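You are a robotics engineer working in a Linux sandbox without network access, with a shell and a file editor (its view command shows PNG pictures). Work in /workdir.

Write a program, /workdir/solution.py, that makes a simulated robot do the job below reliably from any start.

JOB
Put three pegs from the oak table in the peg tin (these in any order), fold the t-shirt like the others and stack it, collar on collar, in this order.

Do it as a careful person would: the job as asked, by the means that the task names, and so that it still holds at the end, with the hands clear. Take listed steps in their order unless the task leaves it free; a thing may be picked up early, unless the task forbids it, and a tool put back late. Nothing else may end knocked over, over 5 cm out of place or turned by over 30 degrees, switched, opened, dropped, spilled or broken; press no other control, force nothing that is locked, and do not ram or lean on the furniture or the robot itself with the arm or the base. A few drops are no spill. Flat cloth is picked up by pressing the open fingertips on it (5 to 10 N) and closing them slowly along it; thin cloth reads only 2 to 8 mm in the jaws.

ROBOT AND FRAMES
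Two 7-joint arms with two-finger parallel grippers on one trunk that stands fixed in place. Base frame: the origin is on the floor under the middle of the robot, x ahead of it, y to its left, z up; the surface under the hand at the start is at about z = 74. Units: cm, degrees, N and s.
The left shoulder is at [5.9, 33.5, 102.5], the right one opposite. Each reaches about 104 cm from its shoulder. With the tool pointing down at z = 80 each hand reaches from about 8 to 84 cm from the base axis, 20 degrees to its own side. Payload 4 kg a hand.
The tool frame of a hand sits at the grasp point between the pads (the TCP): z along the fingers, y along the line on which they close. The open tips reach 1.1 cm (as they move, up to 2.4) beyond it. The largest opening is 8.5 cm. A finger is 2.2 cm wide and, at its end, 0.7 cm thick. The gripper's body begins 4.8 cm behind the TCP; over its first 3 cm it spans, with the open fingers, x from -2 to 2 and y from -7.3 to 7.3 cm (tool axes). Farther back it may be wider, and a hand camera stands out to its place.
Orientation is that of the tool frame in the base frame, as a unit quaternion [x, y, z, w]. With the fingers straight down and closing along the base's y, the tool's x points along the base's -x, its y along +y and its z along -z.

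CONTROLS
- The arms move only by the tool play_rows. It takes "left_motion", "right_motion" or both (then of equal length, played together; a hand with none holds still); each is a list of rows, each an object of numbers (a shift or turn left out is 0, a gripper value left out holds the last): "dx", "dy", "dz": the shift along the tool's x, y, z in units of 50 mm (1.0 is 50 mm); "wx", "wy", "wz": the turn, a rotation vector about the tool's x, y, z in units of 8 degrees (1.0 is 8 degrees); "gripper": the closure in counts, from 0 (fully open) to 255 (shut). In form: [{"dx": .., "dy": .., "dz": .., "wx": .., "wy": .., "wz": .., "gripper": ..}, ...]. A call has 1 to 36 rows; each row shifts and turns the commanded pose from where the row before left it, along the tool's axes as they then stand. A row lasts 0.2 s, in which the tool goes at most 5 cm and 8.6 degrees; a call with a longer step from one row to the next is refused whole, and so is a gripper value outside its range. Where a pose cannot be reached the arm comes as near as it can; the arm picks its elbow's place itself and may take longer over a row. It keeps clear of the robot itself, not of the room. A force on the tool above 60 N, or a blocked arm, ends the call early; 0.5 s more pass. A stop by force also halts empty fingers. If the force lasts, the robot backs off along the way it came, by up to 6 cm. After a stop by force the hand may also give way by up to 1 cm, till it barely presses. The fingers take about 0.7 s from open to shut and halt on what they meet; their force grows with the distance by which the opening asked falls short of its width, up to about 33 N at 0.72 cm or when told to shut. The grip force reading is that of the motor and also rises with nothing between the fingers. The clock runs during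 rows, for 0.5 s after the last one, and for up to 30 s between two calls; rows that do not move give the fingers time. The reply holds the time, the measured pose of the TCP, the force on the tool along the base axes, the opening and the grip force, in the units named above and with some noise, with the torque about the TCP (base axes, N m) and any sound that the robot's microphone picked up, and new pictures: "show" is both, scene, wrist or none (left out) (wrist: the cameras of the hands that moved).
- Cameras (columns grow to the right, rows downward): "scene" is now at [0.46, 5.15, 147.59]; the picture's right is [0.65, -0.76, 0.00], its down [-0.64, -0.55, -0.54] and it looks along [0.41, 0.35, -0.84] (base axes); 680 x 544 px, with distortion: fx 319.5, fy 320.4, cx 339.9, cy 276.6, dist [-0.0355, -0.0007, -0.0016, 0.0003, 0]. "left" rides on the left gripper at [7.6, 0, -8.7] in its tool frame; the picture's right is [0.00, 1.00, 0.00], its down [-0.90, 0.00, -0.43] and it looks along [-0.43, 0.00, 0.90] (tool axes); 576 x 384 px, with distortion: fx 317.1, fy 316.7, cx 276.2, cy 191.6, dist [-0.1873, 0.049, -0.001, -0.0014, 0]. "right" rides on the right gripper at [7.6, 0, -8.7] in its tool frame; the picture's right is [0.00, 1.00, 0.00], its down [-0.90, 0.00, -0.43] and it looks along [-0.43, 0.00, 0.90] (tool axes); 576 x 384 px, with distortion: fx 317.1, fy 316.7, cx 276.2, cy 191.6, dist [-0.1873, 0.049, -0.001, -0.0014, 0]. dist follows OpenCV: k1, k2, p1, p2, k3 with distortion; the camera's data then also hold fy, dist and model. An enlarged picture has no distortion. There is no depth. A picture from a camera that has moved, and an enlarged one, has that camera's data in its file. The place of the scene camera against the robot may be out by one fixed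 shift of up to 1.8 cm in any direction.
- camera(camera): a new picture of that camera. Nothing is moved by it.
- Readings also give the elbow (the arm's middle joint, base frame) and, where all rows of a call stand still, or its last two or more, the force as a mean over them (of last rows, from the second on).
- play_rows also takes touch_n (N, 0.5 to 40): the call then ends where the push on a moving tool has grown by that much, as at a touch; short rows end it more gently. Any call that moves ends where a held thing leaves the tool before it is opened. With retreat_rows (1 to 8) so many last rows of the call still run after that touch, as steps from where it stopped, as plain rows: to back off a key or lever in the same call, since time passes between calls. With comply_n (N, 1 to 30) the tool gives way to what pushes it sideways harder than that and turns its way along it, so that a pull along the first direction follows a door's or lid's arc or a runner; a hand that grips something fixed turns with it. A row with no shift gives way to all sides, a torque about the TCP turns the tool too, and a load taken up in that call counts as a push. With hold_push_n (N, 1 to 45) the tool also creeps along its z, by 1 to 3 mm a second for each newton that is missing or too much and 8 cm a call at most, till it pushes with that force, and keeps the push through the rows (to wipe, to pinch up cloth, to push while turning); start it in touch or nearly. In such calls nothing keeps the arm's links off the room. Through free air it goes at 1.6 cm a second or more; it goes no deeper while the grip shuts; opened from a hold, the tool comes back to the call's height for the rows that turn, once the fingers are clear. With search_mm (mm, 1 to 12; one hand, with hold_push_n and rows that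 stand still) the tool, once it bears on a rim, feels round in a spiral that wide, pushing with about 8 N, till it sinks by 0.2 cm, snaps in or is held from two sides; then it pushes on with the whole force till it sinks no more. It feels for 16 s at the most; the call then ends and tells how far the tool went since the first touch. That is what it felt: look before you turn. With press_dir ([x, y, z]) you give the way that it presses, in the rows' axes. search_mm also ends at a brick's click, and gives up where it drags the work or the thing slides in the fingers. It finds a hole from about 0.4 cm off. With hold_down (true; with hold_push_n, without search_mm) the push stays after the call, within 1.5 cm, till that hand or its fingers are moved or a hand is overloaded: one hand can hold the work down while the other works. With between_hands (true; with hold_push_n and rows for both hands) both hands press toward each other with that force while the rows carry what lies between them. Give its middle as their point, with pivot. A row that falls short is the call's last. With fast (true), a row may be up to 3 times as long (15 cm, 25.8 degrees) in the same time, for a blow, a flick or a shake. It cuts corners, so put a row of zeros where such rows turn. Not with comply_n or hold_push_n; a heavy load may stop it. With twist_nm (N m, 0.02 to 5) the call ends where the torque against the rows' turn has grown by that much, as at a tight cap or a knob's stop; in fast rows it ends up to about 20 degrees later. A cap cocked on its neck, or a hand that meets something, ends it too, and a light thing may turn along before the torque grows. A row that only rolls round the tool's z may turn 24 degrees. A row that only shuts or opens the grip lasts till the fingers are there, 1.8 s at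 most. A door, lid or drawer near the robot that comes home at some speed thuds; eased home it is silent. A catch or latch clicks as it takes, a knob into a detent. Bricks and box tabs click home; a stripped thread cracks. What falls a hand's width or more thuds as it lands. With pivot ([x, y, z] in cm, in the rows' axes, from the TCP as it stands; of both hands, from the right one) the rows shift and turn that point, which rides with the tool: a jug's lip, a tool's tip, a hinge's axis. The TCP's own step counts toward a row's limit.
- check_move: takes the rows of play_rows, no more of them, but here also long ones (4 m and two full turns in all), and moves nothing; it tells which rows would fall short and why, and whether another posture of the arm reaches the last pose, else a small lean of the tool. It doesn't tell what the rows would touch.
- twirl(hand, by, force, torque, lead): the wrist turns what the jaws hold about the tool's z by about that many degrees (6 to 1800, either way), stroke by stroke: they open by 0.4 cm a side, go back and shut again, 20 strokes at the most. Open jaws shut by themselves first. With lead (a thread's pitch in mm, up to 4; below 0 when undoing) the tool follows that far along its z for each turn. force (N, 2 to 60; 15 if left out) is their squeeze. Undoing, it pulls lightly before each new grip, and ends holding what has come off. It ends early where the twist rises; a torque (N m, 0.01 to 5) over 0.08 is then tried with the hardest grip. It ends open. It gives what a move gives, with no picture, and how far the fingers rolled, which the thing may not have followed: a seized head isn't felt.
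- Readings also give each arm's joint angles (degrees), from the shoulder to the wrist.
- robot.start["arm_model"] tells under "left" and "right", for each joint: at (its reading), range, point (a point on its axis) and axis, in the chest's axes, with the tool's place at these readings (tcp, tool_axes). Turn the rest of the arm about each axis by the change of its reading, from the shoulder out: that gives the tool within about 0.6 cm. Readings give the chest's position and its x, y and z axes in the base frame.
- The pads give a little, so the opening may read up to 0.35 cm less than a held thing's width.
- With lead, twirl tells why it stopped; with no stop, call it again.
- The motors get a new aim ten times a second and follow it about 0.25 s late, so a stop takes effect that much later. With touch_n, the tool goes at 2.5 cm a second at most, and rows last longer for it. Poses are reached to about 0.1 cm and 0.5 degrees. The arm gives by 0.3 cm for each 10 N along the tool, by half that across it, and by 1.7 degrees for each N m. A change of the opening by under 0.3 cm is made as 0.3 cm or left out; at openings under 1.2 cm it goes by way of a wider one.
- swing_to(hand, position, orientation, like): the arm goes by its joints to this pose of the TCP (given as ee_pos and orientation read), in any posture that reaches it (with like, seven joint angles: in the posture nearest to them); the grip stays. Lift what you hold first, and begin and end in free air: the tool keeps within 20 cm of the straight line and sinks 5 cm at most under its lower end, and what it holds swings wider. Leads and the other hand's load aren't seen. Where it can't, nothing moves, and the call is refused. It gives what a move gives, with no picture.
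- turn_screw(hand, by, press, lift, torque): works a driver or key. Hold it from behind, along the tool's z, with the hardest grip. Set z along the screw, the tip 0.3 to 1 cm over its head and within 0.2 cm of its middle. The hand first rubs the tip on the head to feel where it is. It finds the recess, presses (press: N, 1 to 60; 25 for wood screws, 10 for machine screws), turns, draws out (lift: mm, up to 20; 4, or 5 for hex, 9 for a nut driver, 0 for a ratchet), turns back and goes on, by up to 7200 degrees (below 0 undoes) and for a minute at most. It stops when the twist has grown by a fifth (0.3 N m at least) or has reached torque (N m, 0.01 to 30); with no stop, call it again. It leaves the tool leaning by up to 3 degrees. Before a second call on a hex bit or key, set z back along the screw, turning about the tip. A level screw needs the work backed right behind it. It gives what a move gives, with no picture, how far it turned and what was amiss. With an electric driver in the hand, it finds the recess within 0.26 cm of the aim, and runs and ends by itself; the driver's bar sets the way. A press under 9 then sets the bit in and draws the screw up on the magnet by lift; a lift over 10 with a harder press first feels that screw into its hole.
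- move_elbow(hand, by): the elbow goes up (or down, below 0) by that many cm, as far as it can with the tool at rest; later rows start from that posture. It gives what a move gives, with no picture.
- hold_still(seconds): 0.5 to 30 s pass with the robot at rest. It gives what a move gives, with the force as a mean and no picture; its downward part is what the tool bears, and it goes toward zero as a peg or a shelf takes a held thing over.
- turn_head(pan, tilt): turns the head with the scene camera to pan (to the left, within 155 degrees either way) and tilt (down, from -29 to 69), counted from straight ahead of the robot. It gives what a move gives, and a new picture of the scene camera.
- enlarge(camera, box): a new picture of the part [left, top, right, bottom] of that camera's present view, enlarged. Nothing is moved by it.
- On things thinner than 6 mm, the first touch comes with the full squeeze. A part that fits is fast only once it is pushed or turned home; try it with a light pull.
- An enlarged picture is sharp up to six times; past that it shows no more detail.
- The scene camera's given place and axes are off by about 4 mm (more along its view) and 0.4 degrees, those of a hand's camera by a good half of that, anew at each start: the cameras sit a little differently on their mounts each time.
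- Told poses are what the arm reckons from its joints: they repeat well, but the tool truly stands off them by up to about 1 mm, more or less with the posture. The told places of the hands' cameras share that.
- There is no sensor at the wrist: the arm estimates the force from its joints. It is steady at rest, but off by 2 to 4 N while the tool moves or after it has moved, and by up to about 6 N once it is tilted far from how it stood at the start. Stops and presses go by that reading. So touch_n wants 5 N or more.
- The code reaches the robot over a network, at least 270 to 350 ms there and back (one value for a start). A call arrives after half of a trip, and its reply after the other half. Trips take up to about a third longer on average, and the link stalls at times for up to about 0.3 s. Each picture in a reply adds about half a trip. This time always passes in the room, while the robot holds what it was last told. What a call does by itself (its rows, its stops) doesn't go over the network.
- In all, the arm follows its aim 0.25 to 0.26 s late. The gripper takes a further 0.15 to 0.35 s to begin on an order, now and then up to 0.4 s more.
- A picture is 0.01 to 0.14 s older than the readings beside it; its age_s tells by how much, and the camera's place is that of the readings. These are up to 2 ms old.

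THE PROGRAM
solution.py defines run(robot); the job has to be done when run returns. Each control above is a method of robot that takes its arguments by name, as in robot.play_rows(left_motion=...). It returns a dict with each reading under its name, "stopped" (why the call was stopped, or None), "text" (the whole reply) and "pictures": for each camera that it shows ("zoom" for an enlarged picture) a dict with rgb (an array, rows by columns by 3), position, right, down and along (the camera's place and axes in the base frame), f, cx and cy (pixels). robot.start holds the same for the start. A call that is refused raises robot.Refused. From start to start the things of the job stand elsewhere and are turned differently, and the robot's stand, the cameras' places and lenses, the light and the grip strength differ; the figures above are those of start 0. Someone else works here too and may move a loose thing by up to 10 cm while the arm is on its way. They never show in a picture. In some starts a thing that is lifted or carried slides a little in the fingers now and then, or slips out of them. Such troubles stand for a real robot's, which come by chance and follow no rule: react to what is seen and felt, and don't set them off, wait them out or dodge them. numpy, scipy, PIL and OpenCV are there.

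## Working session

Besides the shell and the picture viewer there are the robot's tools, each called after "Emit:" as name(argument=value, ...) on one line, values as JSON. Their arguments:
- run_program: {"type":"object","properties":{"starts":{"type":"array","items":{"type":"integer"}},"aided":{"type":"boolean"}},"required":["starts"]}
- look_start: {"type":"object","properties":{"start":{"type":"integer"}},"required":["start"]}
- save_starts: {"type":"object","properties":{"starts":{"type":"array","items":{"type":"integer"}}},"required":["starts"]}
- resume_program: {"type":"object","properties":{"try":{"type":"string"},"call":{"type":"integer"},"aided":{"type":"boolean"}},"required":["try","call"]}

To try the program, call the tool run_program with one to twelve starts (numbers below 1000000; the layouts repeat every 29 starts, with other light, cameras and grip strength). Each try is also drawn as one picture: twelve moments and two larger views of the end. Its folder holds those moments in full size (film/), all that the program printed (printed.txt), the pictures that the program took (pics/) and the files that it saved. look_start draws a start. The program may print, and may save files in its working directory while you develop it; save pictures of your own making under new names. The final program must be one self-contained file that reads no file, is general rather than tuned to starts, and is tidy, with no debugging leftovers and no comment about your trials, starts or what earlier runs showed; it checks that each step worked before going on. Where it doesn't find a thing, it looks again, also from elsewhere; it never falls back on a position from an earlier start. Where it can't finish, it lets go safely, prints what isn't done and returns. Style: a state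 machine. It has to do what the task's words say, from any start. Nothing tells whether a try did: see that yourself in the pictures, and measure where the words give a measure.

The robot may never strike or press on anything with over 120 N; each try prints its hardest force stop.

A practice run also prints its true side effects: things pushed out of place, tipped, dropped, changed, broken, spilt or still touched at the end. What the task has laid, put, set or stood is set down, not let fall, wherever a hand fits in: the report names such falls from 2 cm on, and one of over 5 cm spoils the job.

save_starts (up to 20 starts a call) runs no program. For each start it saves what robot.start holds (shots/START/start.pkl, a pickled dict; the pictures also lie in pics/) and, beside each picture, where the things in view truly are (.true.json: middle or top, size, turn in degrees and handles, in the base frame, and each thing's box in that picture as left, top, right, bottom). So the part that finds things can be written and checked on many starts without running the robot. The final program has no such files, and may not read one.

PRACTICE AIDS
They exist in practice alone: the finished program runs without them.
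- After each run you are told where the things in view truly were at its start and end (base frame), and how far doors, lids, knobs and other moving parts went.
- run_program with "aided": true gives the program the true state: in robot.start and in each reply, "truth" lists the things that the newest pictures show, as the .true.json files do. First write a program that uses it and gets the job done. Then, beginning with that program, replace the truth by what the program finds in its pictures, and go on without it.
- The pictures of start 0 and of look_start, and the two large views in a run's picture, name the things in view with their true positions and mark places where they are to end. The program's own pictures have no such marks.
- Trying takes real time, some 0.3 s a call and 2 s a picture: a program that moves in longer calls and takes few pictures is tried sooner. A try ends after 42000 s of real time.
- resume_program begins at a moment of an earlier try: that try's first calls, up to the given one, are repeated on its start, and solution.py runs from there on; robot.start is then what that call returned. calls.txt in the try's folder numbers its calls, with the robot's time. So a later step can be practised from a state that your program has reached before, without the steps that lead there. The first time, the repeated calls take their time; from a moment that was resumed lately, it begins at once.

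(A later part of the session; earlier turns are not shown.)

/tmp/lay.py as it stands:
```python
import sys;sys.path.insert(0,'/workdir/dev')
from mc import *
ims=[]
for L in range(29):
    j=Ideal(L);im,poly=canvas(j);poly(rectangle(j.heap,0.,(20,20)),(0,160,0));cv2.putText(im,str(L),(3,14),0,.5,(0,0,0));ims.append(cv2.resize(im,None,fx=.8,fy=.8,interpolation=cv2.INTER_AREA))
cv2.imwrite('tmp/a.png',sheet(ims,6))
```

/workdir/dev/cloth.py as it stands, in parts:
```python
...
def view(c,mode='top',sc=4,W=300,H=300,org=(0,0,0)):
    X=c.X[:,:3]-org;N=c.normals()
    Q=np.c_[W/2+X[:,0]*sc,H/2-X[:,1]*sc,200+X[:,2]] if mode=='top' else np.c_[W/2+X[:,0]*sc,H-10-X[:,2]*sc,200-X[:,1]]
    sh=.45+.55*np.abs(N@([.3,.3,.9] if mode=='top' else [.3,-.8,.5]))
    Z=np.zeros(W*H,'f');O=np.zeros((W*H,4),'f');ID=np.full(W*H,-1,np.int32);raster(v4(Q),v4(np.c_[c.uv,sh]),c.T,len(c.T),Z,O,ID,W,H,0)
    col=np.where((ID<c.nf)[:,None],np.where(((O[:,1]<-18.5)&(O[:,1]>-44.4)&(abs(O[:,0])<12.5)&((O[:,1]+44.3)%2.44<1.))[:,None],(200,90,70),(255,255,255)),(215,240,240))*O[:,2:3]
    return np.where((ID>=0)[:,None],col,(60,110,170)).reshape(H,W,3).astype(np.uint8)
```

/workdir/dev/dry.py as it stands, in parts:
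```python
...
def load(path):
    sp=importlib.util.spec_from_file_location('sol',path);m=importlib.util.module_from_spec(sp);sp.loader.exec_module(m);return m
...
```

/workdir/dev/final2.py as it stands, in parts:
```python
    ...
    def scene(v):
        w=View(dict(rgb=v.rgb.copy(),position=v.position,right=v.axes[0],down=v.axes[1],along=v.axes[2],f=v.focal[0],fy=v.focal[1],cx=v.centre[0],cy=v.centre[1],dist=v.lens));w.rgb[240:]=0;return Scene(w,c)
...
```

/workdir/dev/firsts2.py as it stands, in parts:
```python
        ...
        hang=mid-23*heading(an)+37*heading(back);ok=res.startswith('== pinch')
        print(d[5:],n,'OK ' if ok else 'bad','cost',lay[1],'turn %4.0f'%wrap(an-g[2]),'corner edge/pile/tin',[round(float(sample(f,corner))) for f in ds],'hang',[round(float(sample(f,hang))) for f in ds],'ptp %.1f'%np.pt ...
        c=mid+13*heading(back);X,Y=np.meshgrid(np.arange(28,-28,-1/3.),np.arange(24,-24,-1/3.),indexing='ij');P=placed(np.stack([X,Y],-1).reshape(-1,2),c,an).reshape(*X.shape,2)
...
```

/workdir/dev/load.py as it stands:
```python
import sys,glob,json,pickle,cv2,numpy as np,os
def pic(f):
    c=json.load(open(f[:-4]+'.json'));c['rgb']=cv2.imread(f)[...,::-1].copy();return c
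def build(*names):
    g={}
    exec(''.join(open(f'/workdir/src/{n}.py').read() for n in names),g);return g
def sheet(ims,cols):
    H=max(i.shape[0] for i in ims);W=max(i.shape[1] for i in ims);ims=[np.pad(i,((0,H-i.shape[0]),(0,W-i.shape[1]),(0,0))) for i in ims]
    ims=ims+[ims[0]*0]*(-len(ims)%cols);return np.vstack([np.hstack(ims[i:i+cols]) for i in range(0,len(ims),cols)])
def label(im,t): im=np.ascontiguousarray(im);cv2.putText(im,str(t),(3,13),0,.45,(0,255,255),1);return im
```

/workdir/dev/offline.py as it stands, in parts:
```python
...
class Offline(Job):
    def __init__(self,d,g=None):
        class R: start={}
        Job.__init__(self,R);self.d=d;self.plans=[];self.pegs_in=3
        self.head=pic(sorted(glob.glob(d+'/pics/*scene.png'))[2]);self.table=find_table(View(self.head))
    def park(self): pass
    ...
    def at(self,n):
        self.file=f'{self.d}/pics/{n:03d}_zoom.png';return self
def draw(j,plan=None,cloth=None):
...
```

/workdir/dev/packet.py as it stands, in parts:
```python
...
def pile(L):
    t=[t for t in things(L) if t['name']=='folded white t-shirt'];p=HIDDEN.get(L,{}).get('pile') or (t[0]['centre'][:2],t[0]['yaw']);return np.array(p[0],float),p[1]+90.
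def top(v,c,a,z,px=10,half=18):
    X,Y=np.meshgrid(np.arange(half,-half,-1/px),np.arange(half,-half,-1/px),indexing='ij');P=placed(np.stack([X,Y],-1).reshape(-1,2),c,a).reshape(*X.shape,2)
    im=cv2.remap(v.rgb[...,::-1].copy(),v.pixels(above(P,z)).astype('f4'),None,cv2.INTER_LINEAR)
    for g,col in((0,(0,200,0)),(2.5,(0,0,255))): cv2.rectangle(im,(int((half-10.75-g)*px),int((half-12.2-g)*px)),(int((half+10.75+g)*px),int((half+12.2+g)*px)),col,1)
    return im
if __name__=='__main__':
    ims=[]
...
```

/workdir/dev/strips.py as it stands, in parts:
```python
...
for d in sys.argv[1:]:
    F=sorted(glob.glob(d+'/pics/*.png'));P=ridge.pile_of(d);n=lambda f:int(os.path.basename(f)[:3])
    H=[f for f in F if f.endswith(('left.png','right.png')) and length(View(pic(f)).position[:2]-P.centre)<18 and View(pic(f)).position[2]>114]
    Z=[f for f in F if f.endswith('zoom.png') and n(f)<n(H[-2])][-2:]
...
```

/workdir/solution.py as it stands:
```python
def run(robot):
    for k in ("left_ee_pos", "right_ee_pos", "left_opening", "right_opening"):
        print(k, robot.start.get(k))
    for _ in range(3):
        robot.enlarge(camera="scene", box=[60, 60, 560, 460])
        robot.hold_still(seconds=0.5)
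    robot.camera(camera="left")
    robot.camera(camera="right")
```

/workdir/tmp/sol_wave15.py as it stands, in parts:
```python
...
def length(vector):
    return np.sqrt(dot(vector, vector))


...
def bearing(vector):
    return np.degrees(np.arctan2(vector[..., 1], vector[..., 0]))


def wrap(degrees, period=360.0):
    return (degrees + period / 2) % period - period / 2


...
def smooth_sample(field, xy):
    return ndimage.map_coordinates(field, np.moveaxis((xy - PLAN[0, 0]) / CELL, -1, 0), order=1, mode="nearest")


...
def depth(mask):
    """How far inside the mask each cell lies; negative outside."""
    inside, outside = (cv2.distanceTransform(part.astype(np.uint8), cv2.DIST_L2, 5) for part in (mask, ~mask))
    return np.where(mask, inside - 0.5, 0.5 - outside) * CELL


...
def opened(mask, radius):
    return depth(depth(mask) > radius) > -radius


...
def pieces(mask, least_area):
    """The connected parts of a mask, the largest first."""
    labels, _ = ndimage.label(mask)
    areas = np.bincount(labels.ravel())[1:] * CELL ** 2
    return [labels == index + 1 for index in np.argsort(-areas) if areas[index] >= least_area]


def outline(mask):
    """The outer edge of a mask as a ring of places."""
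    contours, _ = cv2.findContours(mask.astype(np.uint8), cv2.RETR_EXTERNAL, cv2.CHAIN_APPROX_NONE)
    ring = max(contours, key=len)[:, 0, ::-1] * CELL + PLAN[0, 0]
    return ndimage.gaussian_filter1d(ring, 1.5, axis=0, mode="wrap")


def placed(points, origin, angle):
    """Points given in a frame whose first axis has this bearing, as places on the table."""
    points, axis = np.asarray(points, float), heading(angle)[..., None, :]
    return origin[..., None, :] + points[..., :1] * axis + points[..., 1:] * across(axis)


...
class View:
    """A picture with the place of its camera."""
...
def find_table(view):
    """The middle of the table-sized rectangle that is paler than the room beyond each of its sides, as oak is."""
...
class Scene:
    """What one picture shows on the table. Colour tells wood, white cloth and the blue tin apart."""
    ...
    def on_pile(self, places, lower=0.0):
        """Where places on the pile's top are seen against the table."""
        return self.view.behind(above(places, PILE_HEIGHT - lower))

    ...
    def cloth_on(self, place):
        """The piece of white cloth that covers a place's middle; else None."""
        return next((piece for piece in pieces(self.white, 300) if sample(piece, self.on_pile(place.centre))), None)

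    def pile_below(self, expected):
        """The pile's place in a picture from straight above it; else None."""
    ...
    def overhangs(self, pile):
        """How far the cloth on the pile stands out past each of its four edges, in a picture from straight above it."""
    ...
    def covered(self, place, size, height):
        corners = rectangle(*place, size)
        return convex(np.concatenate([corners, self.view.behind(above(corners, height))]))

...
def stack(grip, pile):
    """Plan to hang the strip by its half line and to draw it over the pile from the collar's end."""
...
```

View /workdir/tmp/a.png

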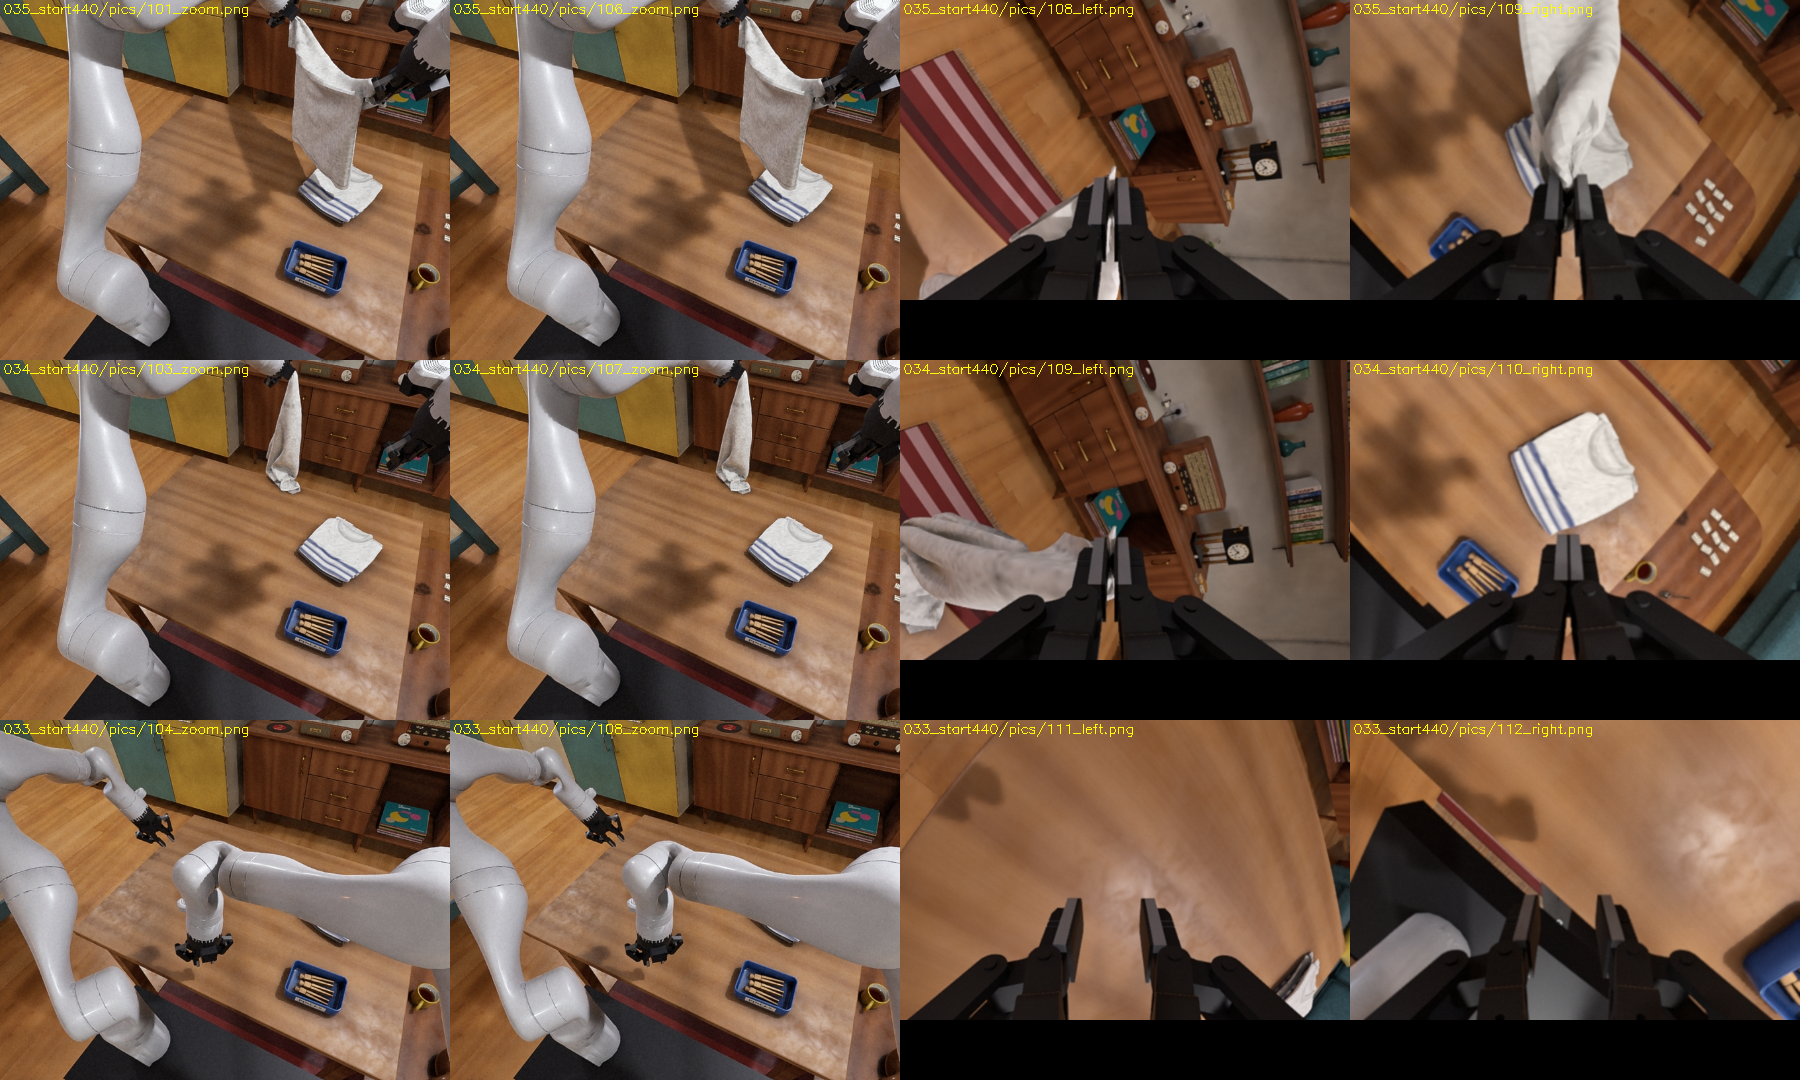

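```bash
cd /workdir && cp tmp/sol_wave15.py solution.py && R=$(ls -d runs/032_* | grep -v 440); python3 dev/ridge2.py $R; cp tmp/a.png tmp/b.png; PX=7 COLS=6 python3 dev/final2.py $R; python3 - <<'EOF'
import sys;sys.path.insert(0,'dev')
from load import *
cv2.imwrite('tmp/a.png',sheet([cv2.imread('tmp/a.png'),cv2.imread('tmp/b.png')],1))
EOF
cat runs/0{28,29,30,31,32}_*/printed.txt | sed 's/[0-9.]\+/N/g' | sort | uniq -c | sort -rn; for f in runs/0{28,29,30,31,32}_*; do n=$(grep -c "first side fold" $f/printed.txt); s=${f##*start}; [ $n -gt 0 ] && echo -n "$s(L$((s%29))):$n "; done
```

```text
437:1.6(1.7) 441:1.5(1.4) 445:1.4(1.5) 442:1.4(1.4) 439:1.2(1.1) 443:1.1(1.1) 438:1.1(1.1) 435:1.0(1.0) 436:1.0(1.0) 444:0.8(0.8) 446:0.7(0.6)
032_start435 pile fit - reference [-0.2 -0.3] -1 | past collar/left 0.4 0.1 fold/right 0.1 1.3 | size diff [0.4 1.4]
032_start436 pile fit - reference [0.1 0.1] 1 | past collar/left 0.3 -0.3 fold/right 0.1 1.0 | size diff [0.4 0.7]
032_start437 pile fit - reference [ 0.  -0.1] 0 | past collar/left 0.3 0.3 fold/right 0.1 2.2 | size diff [0.4 2.5]
032_start438 pile fit - reference [ 0.1 -0.3] 0 | past collar/left 0.6 0.0 fold/right -0.3 1.3 | size diff [0.3 1.3]
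032_start439 pile fit - reference [-0.1 -0. ] 0 | past collar/left 0.4 -0.2 fold/right -0.1 -0.9 | size diff [ 0.3 -1. ]
032_start441 pile fit - reference [ 0.2 -0.5] -2 | past collar/left 0.6 -0.2 fold/right -0.2 1.9 | size diff [0.4 1.6]
032_start442 pile fit - reference [-0.2 -0.4] 0 | past collar/left -0.0 0.0 fold/right -0.1 0.9 | size diff [-0.2  0.9]
032_start443 pile fit - reference [0.1 0. ] 0 | past collar/left 1.0 0.8 fold/right -0.2 1.0 | size diff [0.8 1.8]
032_start444 pile fit - reference [-0.2  0. ] -1 | past collar/left 0.5 0.1 fold/right 0.3 0.9 | size diff [0.8 1. ]
032_start445 pile fit - reference [ 2.  -1.6] 23 | past collar/left 1.1 1.0 fold/right -0.0 1.5 | size diff [1.1 2.5]
032_start446 pile fit - reference [-0.2  0.2] 0 | past collar/left 0.3 0.4 fold/right 0.4 0.0 | size diff [0.7 0.5]
     24 unfold: no loose shirt is in sight
     13 fold_second_side: the first side fold is not straight, or the rest is not flat
     10 The shirt stands out past the pile by N cmN
      6 The shirt stands out past the pile by N cm, and has waves of N cmN
      5 move_peg: the jaws missed the peg
      3 move_peg: stopped in row N (left hand): the held thing left the tool; the commanded pose is now the measured one
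      3 Not done: the t-shirt is not folded neatly on the pileN
      2 unfold: stopped in row N (right hand): the held thing left the tool; the commanded pose is now the measured one
      2 unfold: stopped in row N (left hand): the held thing left the tool; the commanded pose is now the measured one
      2 unfold: a pinch took too little cloth
      1 move_peg: stopped in row N (right hand): the held thing left the tool; the commanded pose is now the measured one
      1 fold_second_side: the second side is out of reach
      1 check_stack: swing_to was refused: it found no way there; nothing moved
379(L2):4 400(L23):2 437(L2):4 438(L3):1 441(L6):2 
```

View /workdir/tmp/a.png

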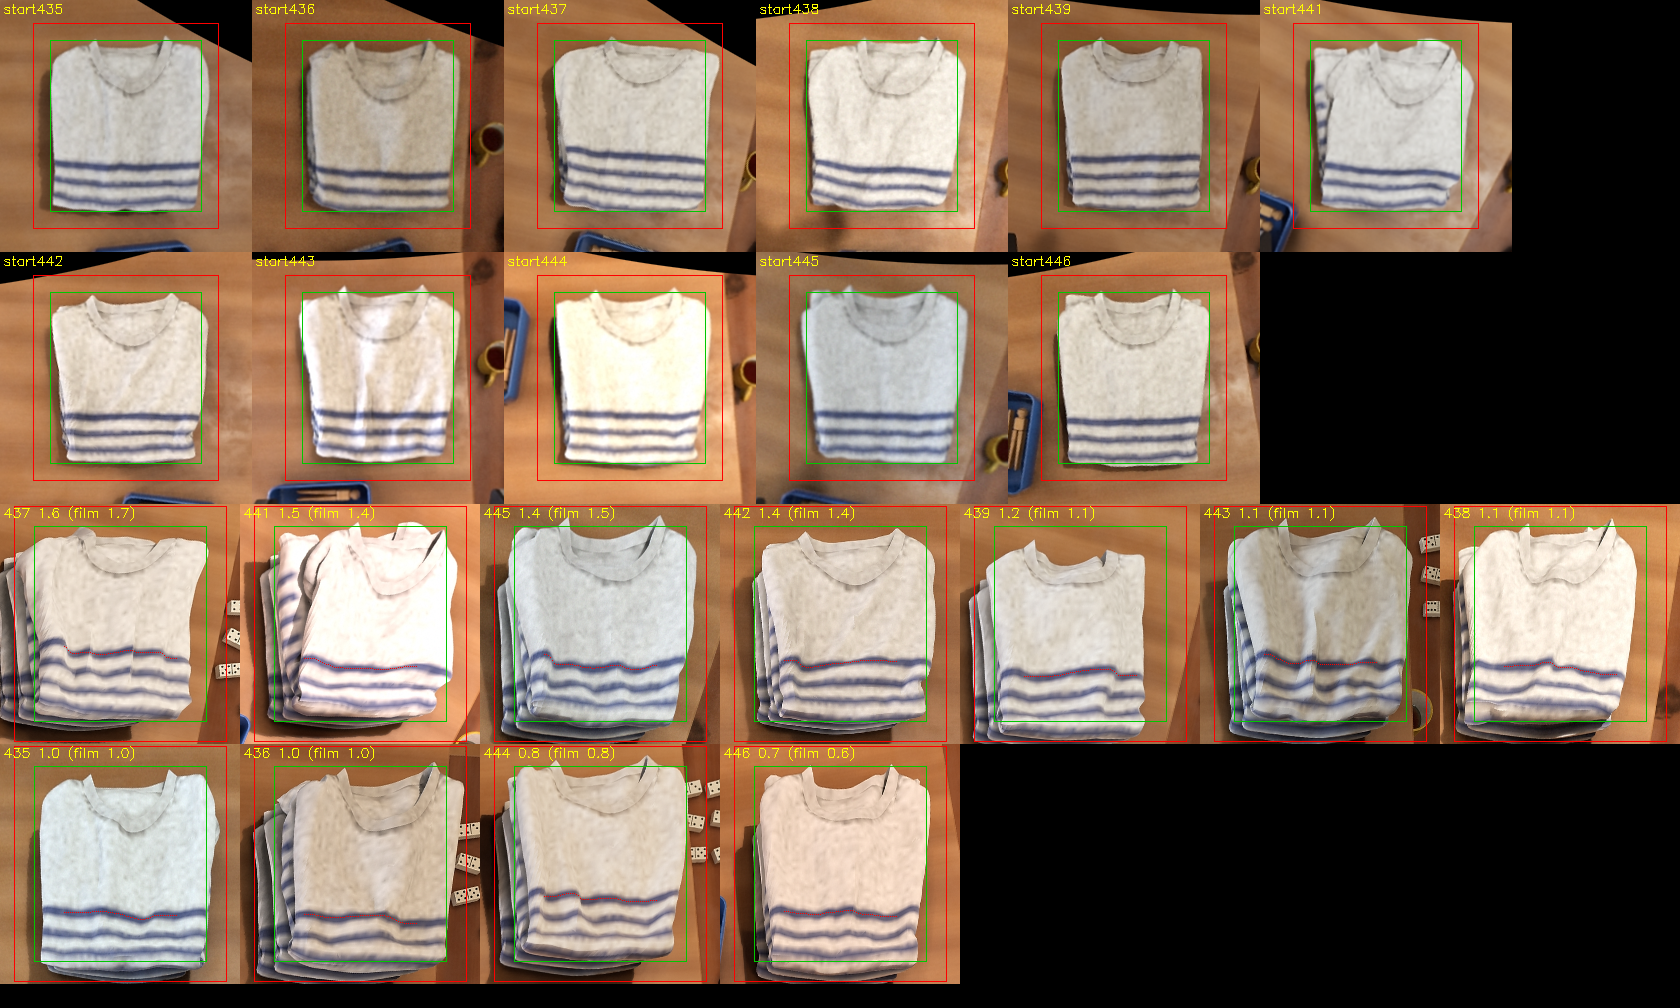

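```bash
cd /workdir && cat > dev/stackings.py <<'EOF'
"""stackings.py RUNS: every stacking of these runs (also those undone), in the frame of the pile as it stood -> tmp/stackings.pkl"""
from load import *
globals().update(build('arms','view','scene'))
import packet,ridge
from multiprocessing import Pool
n=lambda f:int(os.path.basename(f)[:3])
def cut(f,c):
    v=View(pic(f));v.rgb[240:]=0;return Scene(v,c)
def one(d):
    out=[];F=sorted(glob.glob(d+'/pics/*.png'));c,a=packet.pile(int(d.split('start')[1])%29)
    H=[f for f in F if f.endswith(('left.png','right.png')) and n(f)>0 and length(View(pic(f)).position[:2]-c)<9 and View(pic(f)).position[2]>114]
    Z=[f for f in F if f.endswith('zoom.png')]
    for f,g in zip(H,H[1:]):
        if any(n(f)<n(z)<n(g) for z in Z): continue
        s=cut(f,c);P=next(filter(None,(s.pile_below(Place(c,a+t)) for t in (0,15,-15))),None)
        if P is None: continue
        s2=cut(g,c);piece=s2.cloth_on(P)
        if piece is None: continue
        eye=s2.view.position;piece=opened(piece&(s2.blue>.7*np.median(s2.blue[piece])),.7)
        e=eye[:2]+(outline(piece)-eye[:2])*(1-(PILE_HEIGHT+1)/(eye[2]-TABLE));e=placed(e-P.centre,np.zeros(2),-P.angle)
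        bands=[[e[abs(e[:,0]-x)<1.5,1].max(),e[abs(e[:,0]-x)<1.5,1].min()] for x in(8,0,-8)]
        z=[z for z in Z if n(z)<n(f)][-1];sc=Scene(View(pic(z)),c+[0,0]);v=sc.view
        tb=find_table(View(pic(sorted(glob.glob(d+'/pics/*scene.png'))[2])));sc=Scene(v,tb)
        w=pieces(sc.white&(depth(sc.covered(P,PILE_SIZE+2,PILE_HEIGHT))<-1),100)[0];xy=PLAN[w];m=xy.mean(0);u=np.linalg.svd(xy-m,full_matrices=False)[2][0]
        st=sc.blue[w]-.3*np.log(sc.light[w]+.05);u=u*np.sign(dot(m-np.median(xy[st>np.percentile(st,90)],axis=0),u))
        out.append(dict(d=d,before=f,after=g,zoom=z,P=tuple(P),o=s2.overhangs(P),bands=np.array(bands),frm=placed((m-P.centre)[None],np.zeros(2),-P.angle)[0],turn=wrap(P.angle-bearing(u)),last=g==H[-1]))
    return out
if __name__=='__main__':
    R=sum(Pool(4).map(one,sys.argv[1:]),[]);pickle.dump(R,open('tmp/stackings.pkl','wb'))
    for r in R:
        b=r['bands'];print(r['d'][-3:],'L%-2d'%(int(r['d'].split('start')[1])%29),'*' if r['last'] else ' ','from',r['frm'].round(),'turn %4.0f'%r['turn'],'mid',b.mean(1).round(1),'width',(b[:,0]-b[:,1]).round(1),'over',r['o'].ravel().round(1))
    B=np.array([r['bands'] for r in R]);print('mid',B.mean(2).mean(0),B.mean(2).std(0),'width',(B[...,0]-B[...,1]).mean(0),(B[...,0]-B[...,1]).std(0))
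    O=np.array([r['o'].ravel() for r in R]);print(O.mean(0),O.std(0))
EOF
python3 dev/stackings.py runs/02[89]_* runs/03[012]_*
```

```text
322 L3  * from [-3. 30.] turn   -5 mid [ 0.7  0.7 -0.1] width [23.3 22.5 19.6] over [ 1.   1.6 -0.5  0.3]
329 L10 * from [ 1. 32.] turn    7 mid [-0.9 -0.7 -0.2] width [23.2 21.9 19.9] over [ 0.6 -0.  -0.4  1.8]
358 L10 * from [-8. 45.] turn   91 mid [-0.8 -0.4  0.2] width [22.9 21.3 19.7] over [ 1.6 -0.1 -0.5  1.5]
387 L10 * from [-0. 32.] turn    8 mid [-0.3 -0.3 -0.2] width [22.9 21.6 19.7] over [ 0.7  0.5 -0.4  1.1]
400 L23 * from [-3. 39.] turn   86 mid [0.1 0.4 0.5] width [22.3 21.2 19.6] over [0.4 0.6 0.3 0.3]
438 L3  * from [-5. 43.] turn   81 mid [-0.6 -0.5  0.1] width [22.7 21.7 20.3] over [ 0.6  0.  -0.3  1.3]
445 L10 * from [-1. 35.] turn    7 mid [-0.3 -0.4 -0.2] width [23.9 22.4 20. ] over [ 1.1  1.  -0.   1.5]
mid [-0.30603713 -0.17399144  0.02177308] [0.5125903  0.47263077 0.24784632] width [23.01227563 21.80516633 19.82191739] [0.47718447 0.47709488 0.25771763]
[ 0.86291859  0.51331385 -0.2580978   1.11217494] [0.37685086 0.57857015 0.27597906 0.55532579]
```

```bash
cd /workdir && sed -i 's/position\[:2\]-c)<9 and/position[:2]-c)<18 and/; s/last=g==H\[-1\]))/last=g==H[-1],eye=np.append(placed((eye[:2]-P.centre)[None],np.zeros(2),-P.angle)[0],eye[2]-TABLE)))/; s/'"'"'from'"'"',r\[/'"'"'eye'"'"',r["eye"].round(),'"'"'from'"'"',r[/' dev/stackings.py && python3 dev/stackings.py runs/02[89]_* runs/03[012]_*
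```

```text
319 L0  * eye [-8.  5. 48.] from [-6. 31.] turn  -16 mid [-0.1 -0.1  0.1] width [22.3 21.1 19.7] over [ 1.7  0.3 -0.7  0.6]
322 L3  * eye [-8. -2. 48.] from [-3. 30.] turn   -5 mid [ 0.7  0.7 -0.1] width [23.3 22.5 19.6] over [ 1.   1.6 -0.5  0.3]
323 L4  * eye [-10.   1.  48.] from [ 4. 41.] turn   74 mid [-0.1  0.2  0.3] width [22.4 21.3 19.6] over [ 0.6  0.5 -0.2  0.6]
325 L6  * eye [-10.   1.  48.] from [15. 41.] turn   98 mid [0.8 0.7 0.2] width [22.6 21.3 20.1] over [ 1.5  1.4 -0.7 -0.2]
326 L7  * eye [-9. -2. 48.] from [ 1. 41.] turn   76 mid [0.5 0.4 0.5] width [21.2 20.8 19.3] over [ 1.   0.4 -0.6 -0.5]
327 L8  * eye [-9.  0. 48.] from [-2. 36.] turn   22 mid [-0.3 -0.   0.2] width [21.5 20.5 19.2] over [ 1.5 -0.3 -0.3  0.4]
329 L10 * eye [-9.  1. 48.] from [ 1. 32.] turn    7 mid [-0.9 -0.7 -0.2] width [23.2 21.9 19.9] over [ 0.6 -0.  -0.4  1.8]
330 L11 * eye [-9. -2. 48.] from [-12.  55.] turn   85 mid [-0.3  0.   0.2] width [22.8 21.1 19.2] over [ 0.8  0.4 -0.3  1. ]
331 L12 * eye [-8.  4. 48.] from [12. 40.] turn    7 mid [-0.8 -0.6 -0.1] width [22.2 21.8 20. ] over [ 0.8 -0.4 -0.2  1.2]
333 L14 * eye [-10.   1.  48.] from [ 3. 35.] turn   -8 mid [-0.1 -0.3 -0.3] width [21.8 21.  20. ] over [ 1.5  0.1 -0.6  0.3]
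341 L22 * eye [-9. -1. 48.] from [-7. 50.] turn  -12 mid [-0.4 -0.2 -0.1] width [22.7 21.7 19.5] over [ 0.9  0.3 -0.2  1. ]
342 L23 * eye [-9. -3. 48.] from [-15.  39.] turn   81 mid [-0.6 -0.1  0. ] width [21.6 20.6 19. ] over [ 0.9 -0.5 -0.   0.7]
320 L1  * eye [-9.  3. 48.] from [-4. 54.] turn  -25 mid [0.9 0.3 0. ] width [21.8 20.6 19.5] over [ 1.2  1.1 -0.2 -0.7]
321 L2    eye [-8.  5. 48.] from [ 1. 41.] turn  -55 mid [-1.2 -0.8 -0.4] width [22.9 22.  20.7] over [ 0.2 -0.5 -0.4  2. ]
321 L2  * eye [-8.  6. 48.] from [ 5. 56.] turn  -14 mid [ 0.1 -0.1  0. ] width [21.8 20.9 20. ] over [0.8 0.3 0.1 0.2]
324 L5  * eye [-9.  2. 48.] from [-29.  31.] turn   43 mid [0.1 0.2 0.2] width [21.3 20.7 19.1] over [ 0.7  0.8 -0.6 -0.2]
334 L15 * eye [-9. -4. 48.] from [-20.  40.] turn   65 mid [-0.4  0.5  0.9] width [22.4 21.4 20.8] over [ 1.7  0.6 -0.4  0.9]
336 L17 * eye [-9. -3. 48.] from [-12.  40.] turn   57 mid [-0.7  0.1  0.5] width [22.5 21.1 19.6] over [ 0.7  0.  -0.7  1.3]
337 L18 * eye [10. -3. 48.] from [13. 48.] turn  -40 mid [1.2 0.9 0.6] width [22.5 22.1 19.8] over [ 0.4  1.8  1.7 -0.5]
339 L20 * eye [-9. -2. 48.] from [-6. 35.] turn  -18 mid [0.4 0.1 0. ] width [22.  20.6 19.2] over [ 1.2  0.6 -0.2 -0.1]
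340 L21 * eye [-9.  4. 48.] from [16. 40.] turn    3 mid [ 0.3 -0.1  0.1] width [22.3 21.1 19.5] over [ 0.4  0.8 -0.3  0.2]
343 L24 * eye [-10.   3.  48.] from [16. 50.] turn   -1 mid [-0.1 -0.   0.2] width [20.7 20.  19. ] over [ 1.5 -0.5 -0.7 -0.1]
344 L25 * eye [-9. -2. 48.] from [-21.  32.] turn    5 mid [0.8 0.5 0.2] width [21.3 21.3 20.3] over [ 1.   0.7  0.  -0.6]
346 L27 * eye [-9.  1. 48.] from [ 8. 36.] turn   13 mid [-0.1 -0.3 -0.1] width [22.3 21.  19.8] over [ 1.3  0.4 -0.5  0.5]
347 L28 * eye [-9. -1. 48.] from [-10.  44.] turn   83 mid [0.3 0.4 0.1] width [21.4 20.8 19.8] over [ 0.6  0.3 -0.2 -0.3]
328 L9  * eye [-9.  2. 48.] from [-10.  46.] turn    1 mid [0.4 0.3 0.2] width [22.9 21.4 19.5] over [ 1.   1.1 -0.3  0.5]
332 L13 * eye [-10.   0.  48.] from [ 2. 50.] turn   53 mid [-0.5 -0.   0.1] width [22.3 21.4 19.4] over [ 1.2  0.1 -0.5  0.9]
335 L16 * eye [-9. -2. 48.] from [-11.  35.] turn    9 mid [0.8 0.2 0.1] width [21.2 20.5 19. ] over [ 1.   0.7 -0.2 -0.7]
338 L19 * eye [-9. -0. 48.] from [-8. 51.] turn   51 mid [-0.2  0.2  0.9] width [22.6 21.7 20. ] over [ 0.4  0.6 -0.1  0.8]
345 L26 * eye [-8. -5. 48.] from [-8. 39.] turn   -4 mid [-0.7 -0.4 -0.3] width [22.2 20.8 19.6] over [ 1.5 -0.3 -0.7  1.2]
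349 L1  * eye [-9.  4. 48.] from [-3. 58.] turn  -27 mid [ 1.2  0.5 -0.9] width [21.3 20.5 21.3] over [ 1.1  1.1 -0.4  0.9]
353 L5    eye [-10.   2.  48.] from [-26.  29.] turn  -34 mid [-0.1 -0.4 -0.2] width [22.3 21.5 20. ] over [ 2.2  0.3 -0.4  0.6]
353 L5    eye [-10.   2.  48.] from [-31.  33.] turn   49 mid [-0.8 -0.5  0.2] width [22.3 21.2 19.1] over [ 2.1 -0.3 -0.5  1.3]
353 L5    eye [-10.   2.  48.] from [-26.  30.] turn  -33 mid [-0.3 -0.2  0.2] width [21.2 20.4 19.1] over [ 2.3 -0.4 -0.5  0.9]
353 L5  * eye [-10.   2.  48.] from [-29.  32.] turn   53 mid [-0.7 -0.1  0.3] width [25.2 21.5 19. ] over [ 1.5  1.2 -0.6  2.6]
358 L10 * eye [-10.   1.  48.] from [-8. 45.] turn   91 mid [-0.8 -0.4  0.2] width [22.9 21.3 19.7] over [ 1.6 -0.1 -0.5  1.5]
366 L18   eye [10. -3. 48.] from [11. 47.] turn  -40 mid [-1.2 -0.8 -0.1] width [23.  22.1 19.5] over [ 0.1 -0.4  0.7  2.1]
366 L18 * eye [ 9. -3. 48.] from [13. 47.] turn  -54 mid [-0.2  0.1  0.3] width [22.4 21.8 19.8] over [-0.3  0.4  0.4  0.7]
370 L22   eye [-10.  -2.  48.] from [-6. 45.] turn   66 mid [ 0.2 -0.   0.3] width [24.3 22.  19.4] over [ 1.5  1.8 -0.5  1.2]
370 L22 * eye [-10.  -2.  48.] from [-6. 49.] turn  -13 mid [0.2 0.2 0.2] width [23.3 21.2 19.5] over [ 1.4  1.1 -0.5  0.8]
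377 L0  * eye [-8.  5. 48.] from [-4. 33.] turn    5 mid [ 0.3  0.1 -0. ] width [21.2 20.3 19.7] over [ 0.6  0.2  0.1 -0.4]
378 L1    eye [-9.  4. 48.] from [-8. 43.] turn  -70 mid [-1.  -0.5  0.1] width [23.1 21.8 19.9] over [ 0.1 -0.2 -0.1  1.9]
378 L1  * eye [-9.  4. 48.] from [-2. 46.] turn   32 mid [-0.4 -0.3 -0.3] width [22.  21.5 20.9] over [ 0.9 -0.2 -0.3  0.7]
379 L2    eye [-8.  5. 48.] from [ 6. 46.] turn   36 mid [0.3 0.5 0.2] width [23.8 22.5 19.5] over [-0.3  1.8  0.4  0.9]
379 L2  * eye [-8.  5. 48.] from [ 2. 43.] turn  -66 mid [-1.1 -0.6 -0.3] width [22.8 21.6 20.2] over [ 0.  -0.4  0.4  1.8]
382 L5  * eye [-9.  1. 49.] from [-31.  30.] turn   45 mid [0.2 0.1 0.3] width [22.2 21.1 18.9] over [0.1 0.6 0.2 0.2]
383 L6  * eye [-9.  1. 48.] from [14. 42.] turn   97 mid [0.3 0.3 0. ] width [21.2 20.3 19.5] over [-0.1  0.2 -0.  -0.4]
387 L10 * eye [-9.  1. 48.] from [-0. 32.] turn    8 mid [-0.3 -0.3 -0.2] width [22.9 21.6 19.7] over [ 0.7  0.5 -0.4  1.1]
392 L15 * eye [-9. -4. 48.] from [-17.  35.] turn  -24 mid [ 0.2  0.  -0.1] width [22.6 22.2 19.7] over [0.8 0.8 0.4 0.4]
395 L18 * eye [10. -3. 48.] from [15. 45.] turn   37 mid [ 0.7  0.3 -0.1] width [21.6 21.2 19. ] over [ 0.7  0.8  1.2 -0.3]
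399 L22 * eye [-9. -1. 48.] from [-2. 43.] turn  -14 mid [ 0.1 -0.3 -0. ] width [23.3 22.  20.1] over [ 0.4  1.1 -0.3  0.9]
400 L23   eye [-10.  -3.  49.] from [-17.  39.] turn   83 mid [1.  0.7 0.4] width [24.1 22.4 19.8] over [ 1.   2.3 -0.3  0.4]
400 L23 * eye [-9. -1. 48.] from [-3. 39.] turn   86 mid [0.1 0.4 0.5] width [22.3 21.2 19.6] over [0.4 0.6 0.3 0.3]
405 L28 * eye [-10.  -0.  48.] from [ 2. 35.] turn    1 mid [ 0.   0.2 -0.1] width [22.6 21.7 20.3] over [ 1.2  0.6 -0.1  0.6]
411 L5  * eye [-10.   1.  48.] from [-25.  29.] turn  -34 mid [ 0.  -0.   0.1] width [22.2 21.1 19.3] over [0.3 0.4 0.4 0.4]
435 L0    eye [-8.  5. 49.] from [-4. 30.] turn  -13 mid [-0.5 -0.2 -0.3] width [24.  23.  20.5] over [0.6 1.  0.  1.7]
435 L0  * eye [-8.  5. 48.] from [-4. 30.] turn  -14 mid [-0.6 -0.5 -0. ] width [22.8 22.2 21.1] over [0.4 0.1 0.1 1.3]
436 L1  * eye [-9.  3. 48.] from [-8. 41.] turn  -71 mid [-0.7 -0.4 -0.1] width [22.1 21.6 20.3] over [ 0.3 -0.3  0.1  1. ]
437 L2    eye [-8.  5. 48.] from [ 3. 56.] turn  -17 mid [-0.1 -0.4 -0.1] width [23.5 21.6 20.3] over [ 0.9  1.  -0.3  1.2]
437 L2  * eye [-8.  5. 48.] from [ 2. 47.] turn   20 mid [-0.9 -0.5 -0.4] width [23.9 21.8 20.9] over [0.3 0.3 0.1 2.2]
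438 L3    eye [-10.  -2.  49.] from [-12.  42.] turn   80 mid [-0.  -0.4 -0.2] width [23.2 22.1 19.6] over [ 0.8  0.9 -0.4  1. ]
438 L3  * eye [-8. -1. 48.] from [-5. 43.] turn   81 mid [-0.6 -0.5  0.1] width [22.7 21.7 20.3] over [ 0.6  0.  -0.3  1.3]
439 L4  * eye [-10.   1.  48.] from [ 2. 45.] turn    1 mid [0.4 0.1 0.1] width [20.2 19.8 19.1] over [ 0.4 -0.2 -0.1 -0.9]
441 L6    eye [-9.  2. 48.] from [17. 38.] turn  100 mid [-1.3 -1.1 -0.1] width [22.6 22.5 20.2] over [ 0.5 -0.5 -0.3  2.2]
441 L6    eye [-10.   2.  48.] from [25. 23.] turn   16 mid [-0.9 -0.5 -0.2] width [24.3 22.8 20.7] over [ 0.1  0.6 -0.1  2.3]
441 L6  * eye [-10.   2.  48.] from [14. 40.] turn   97 mid [-1.  -0.8 -0.7] width [22.9 21.8 20.5] over [ 0.6 -0.2 -0.2  1.9]
442 L7  * eye [-9. -2. 48.] from [ 1. 36.] turn  -24 mid [-0.4 -0.8 -0.3] width [22.3 21.2 19.5] over [-0.   0.  -0.1  0.9]
443 L8  * eye [-9. -0. 48.] from [-3. 46.] turn  -17 mid [-0.1 -0.3 -0. ] width [23.2 21.2 19.4] over [ 1.   0.8 -0.2  1. ]
444 L9  * eye [-9.  1. 48.] from [-8. 50.] turn   13 mid [-0.4 -0.5 -0.1] width [22.4 21.1 19.3] over [0.5 0.1 0.3 0.9]
445 L10 * eye [-10.   0.  48.] from [-1. 35.] turn    7 mid [-0.3 -0.4 -0.2] width [23.9 22.4 20. ] over [ 1.1  1.  -0.   1.5]
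446 L11 * eye [-9. -2. 48.] from [-9. 45.] turn  -18 mid [0.2 0.2 0.3] width [21.9 20.8 19.2] over [0.3 0.4 0.4 0. ]
mid [-0.13908034 -0.08566845  0.03548724] [0.59152971 0.41932857 0.30013653] width [22.47642451 21.38971186 19.76275617] [0.91108571 0.662866   0.54926944]
[ 0.82259732  0.44098958 -0.15375496  0.75065291] [0.56469104 0.62793165 0.42459342 0.80115719]
```

```bash
cd /workdir && cat > dev/under.py <<'EOF'
from load import *
globals().update(build('arms','view','scene'))
import packet
from multiprocessing import Pool
def measure(s,P):
    along,aside=np.arange(-1,8,.25),np.arange(-14,14.1,.25)
    places=s.on_pile(placed(np.stack(np.meshgrid(aside,along)[::-1],-1),*P),-1)
    blue=smooth_sample(s.blue,places);light=smooth_sample(s.light,places);mid=abs(aside)<6
    b=blue-np.median(blue[:,mid]);l=np.log(light/np.median(light[:,mid])+.01)
    m=(b>0.12)&(l<-0.15)
    return m.sum(1).max()*.25,m,b
def one(r):
    v=View(pic(r['after']));v.rgb[240:]=0;P=Place(*r['P']);s=Scene(v,P.centre);w,m,b=measure(s,P)
    im=packet.top(v,*P,4.7,6,14.5)
    return w,r['d'][-3:],label(im,'%s%s %.2f'%(r['d'][-3:],'*'*r['last'],w)),m
if __name__=='__main__':
    R=sorted(Pool(4).map(one,pickle.load(open('tmp/stackings.pkl','rb'))),key=lambda r:-r[0])
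    print(' '.join('%s:%.2f'%(d,w) for w,d,*_ in R));cv2.imwrite('tmp/a.png',sheet([r[2] for r in R],10))
EOF
python3 dev/under.py
```

```text
441:1.25 329:0.75 370:0.75 436:0.75 337:0.50 382:0.50 437:0.50 443:0.50 336:0.25 319:0.00 322:0.00 323:0.00 325:0.00 326:0.00 327:0.00 330:0.00 331:0.00 333:0.00 341:0.00 342:0.00 320:0.00 321:0.00 321:0.00 324:0.00 334:0.00 339:0.00 340:0.00 343:0.00 344:0.00 346:0.00 347:0.00 328:0.00 332:0.00 335:0.00 338:0.00 345:0.00 349:0.00 353:0.00 353:0.00 353:0.00 353:0.00 358:0.00 366:0.00 366:0.00 370:0.00 377:0.00 378:0.00 378:0.00 379:0.00 379:0.00 383:0.00 387:0.00 392:0.00 395:0.00 399:0.00 400:0.00 400:0.00 405:0.00 411:0.00 435:0.00 435:0.00 437:0.00 438:0.00 438:0.00 439:0.00 441:0.00 441:0.00 442:0.00 444:0.00 445:0.00 446:0.00
```

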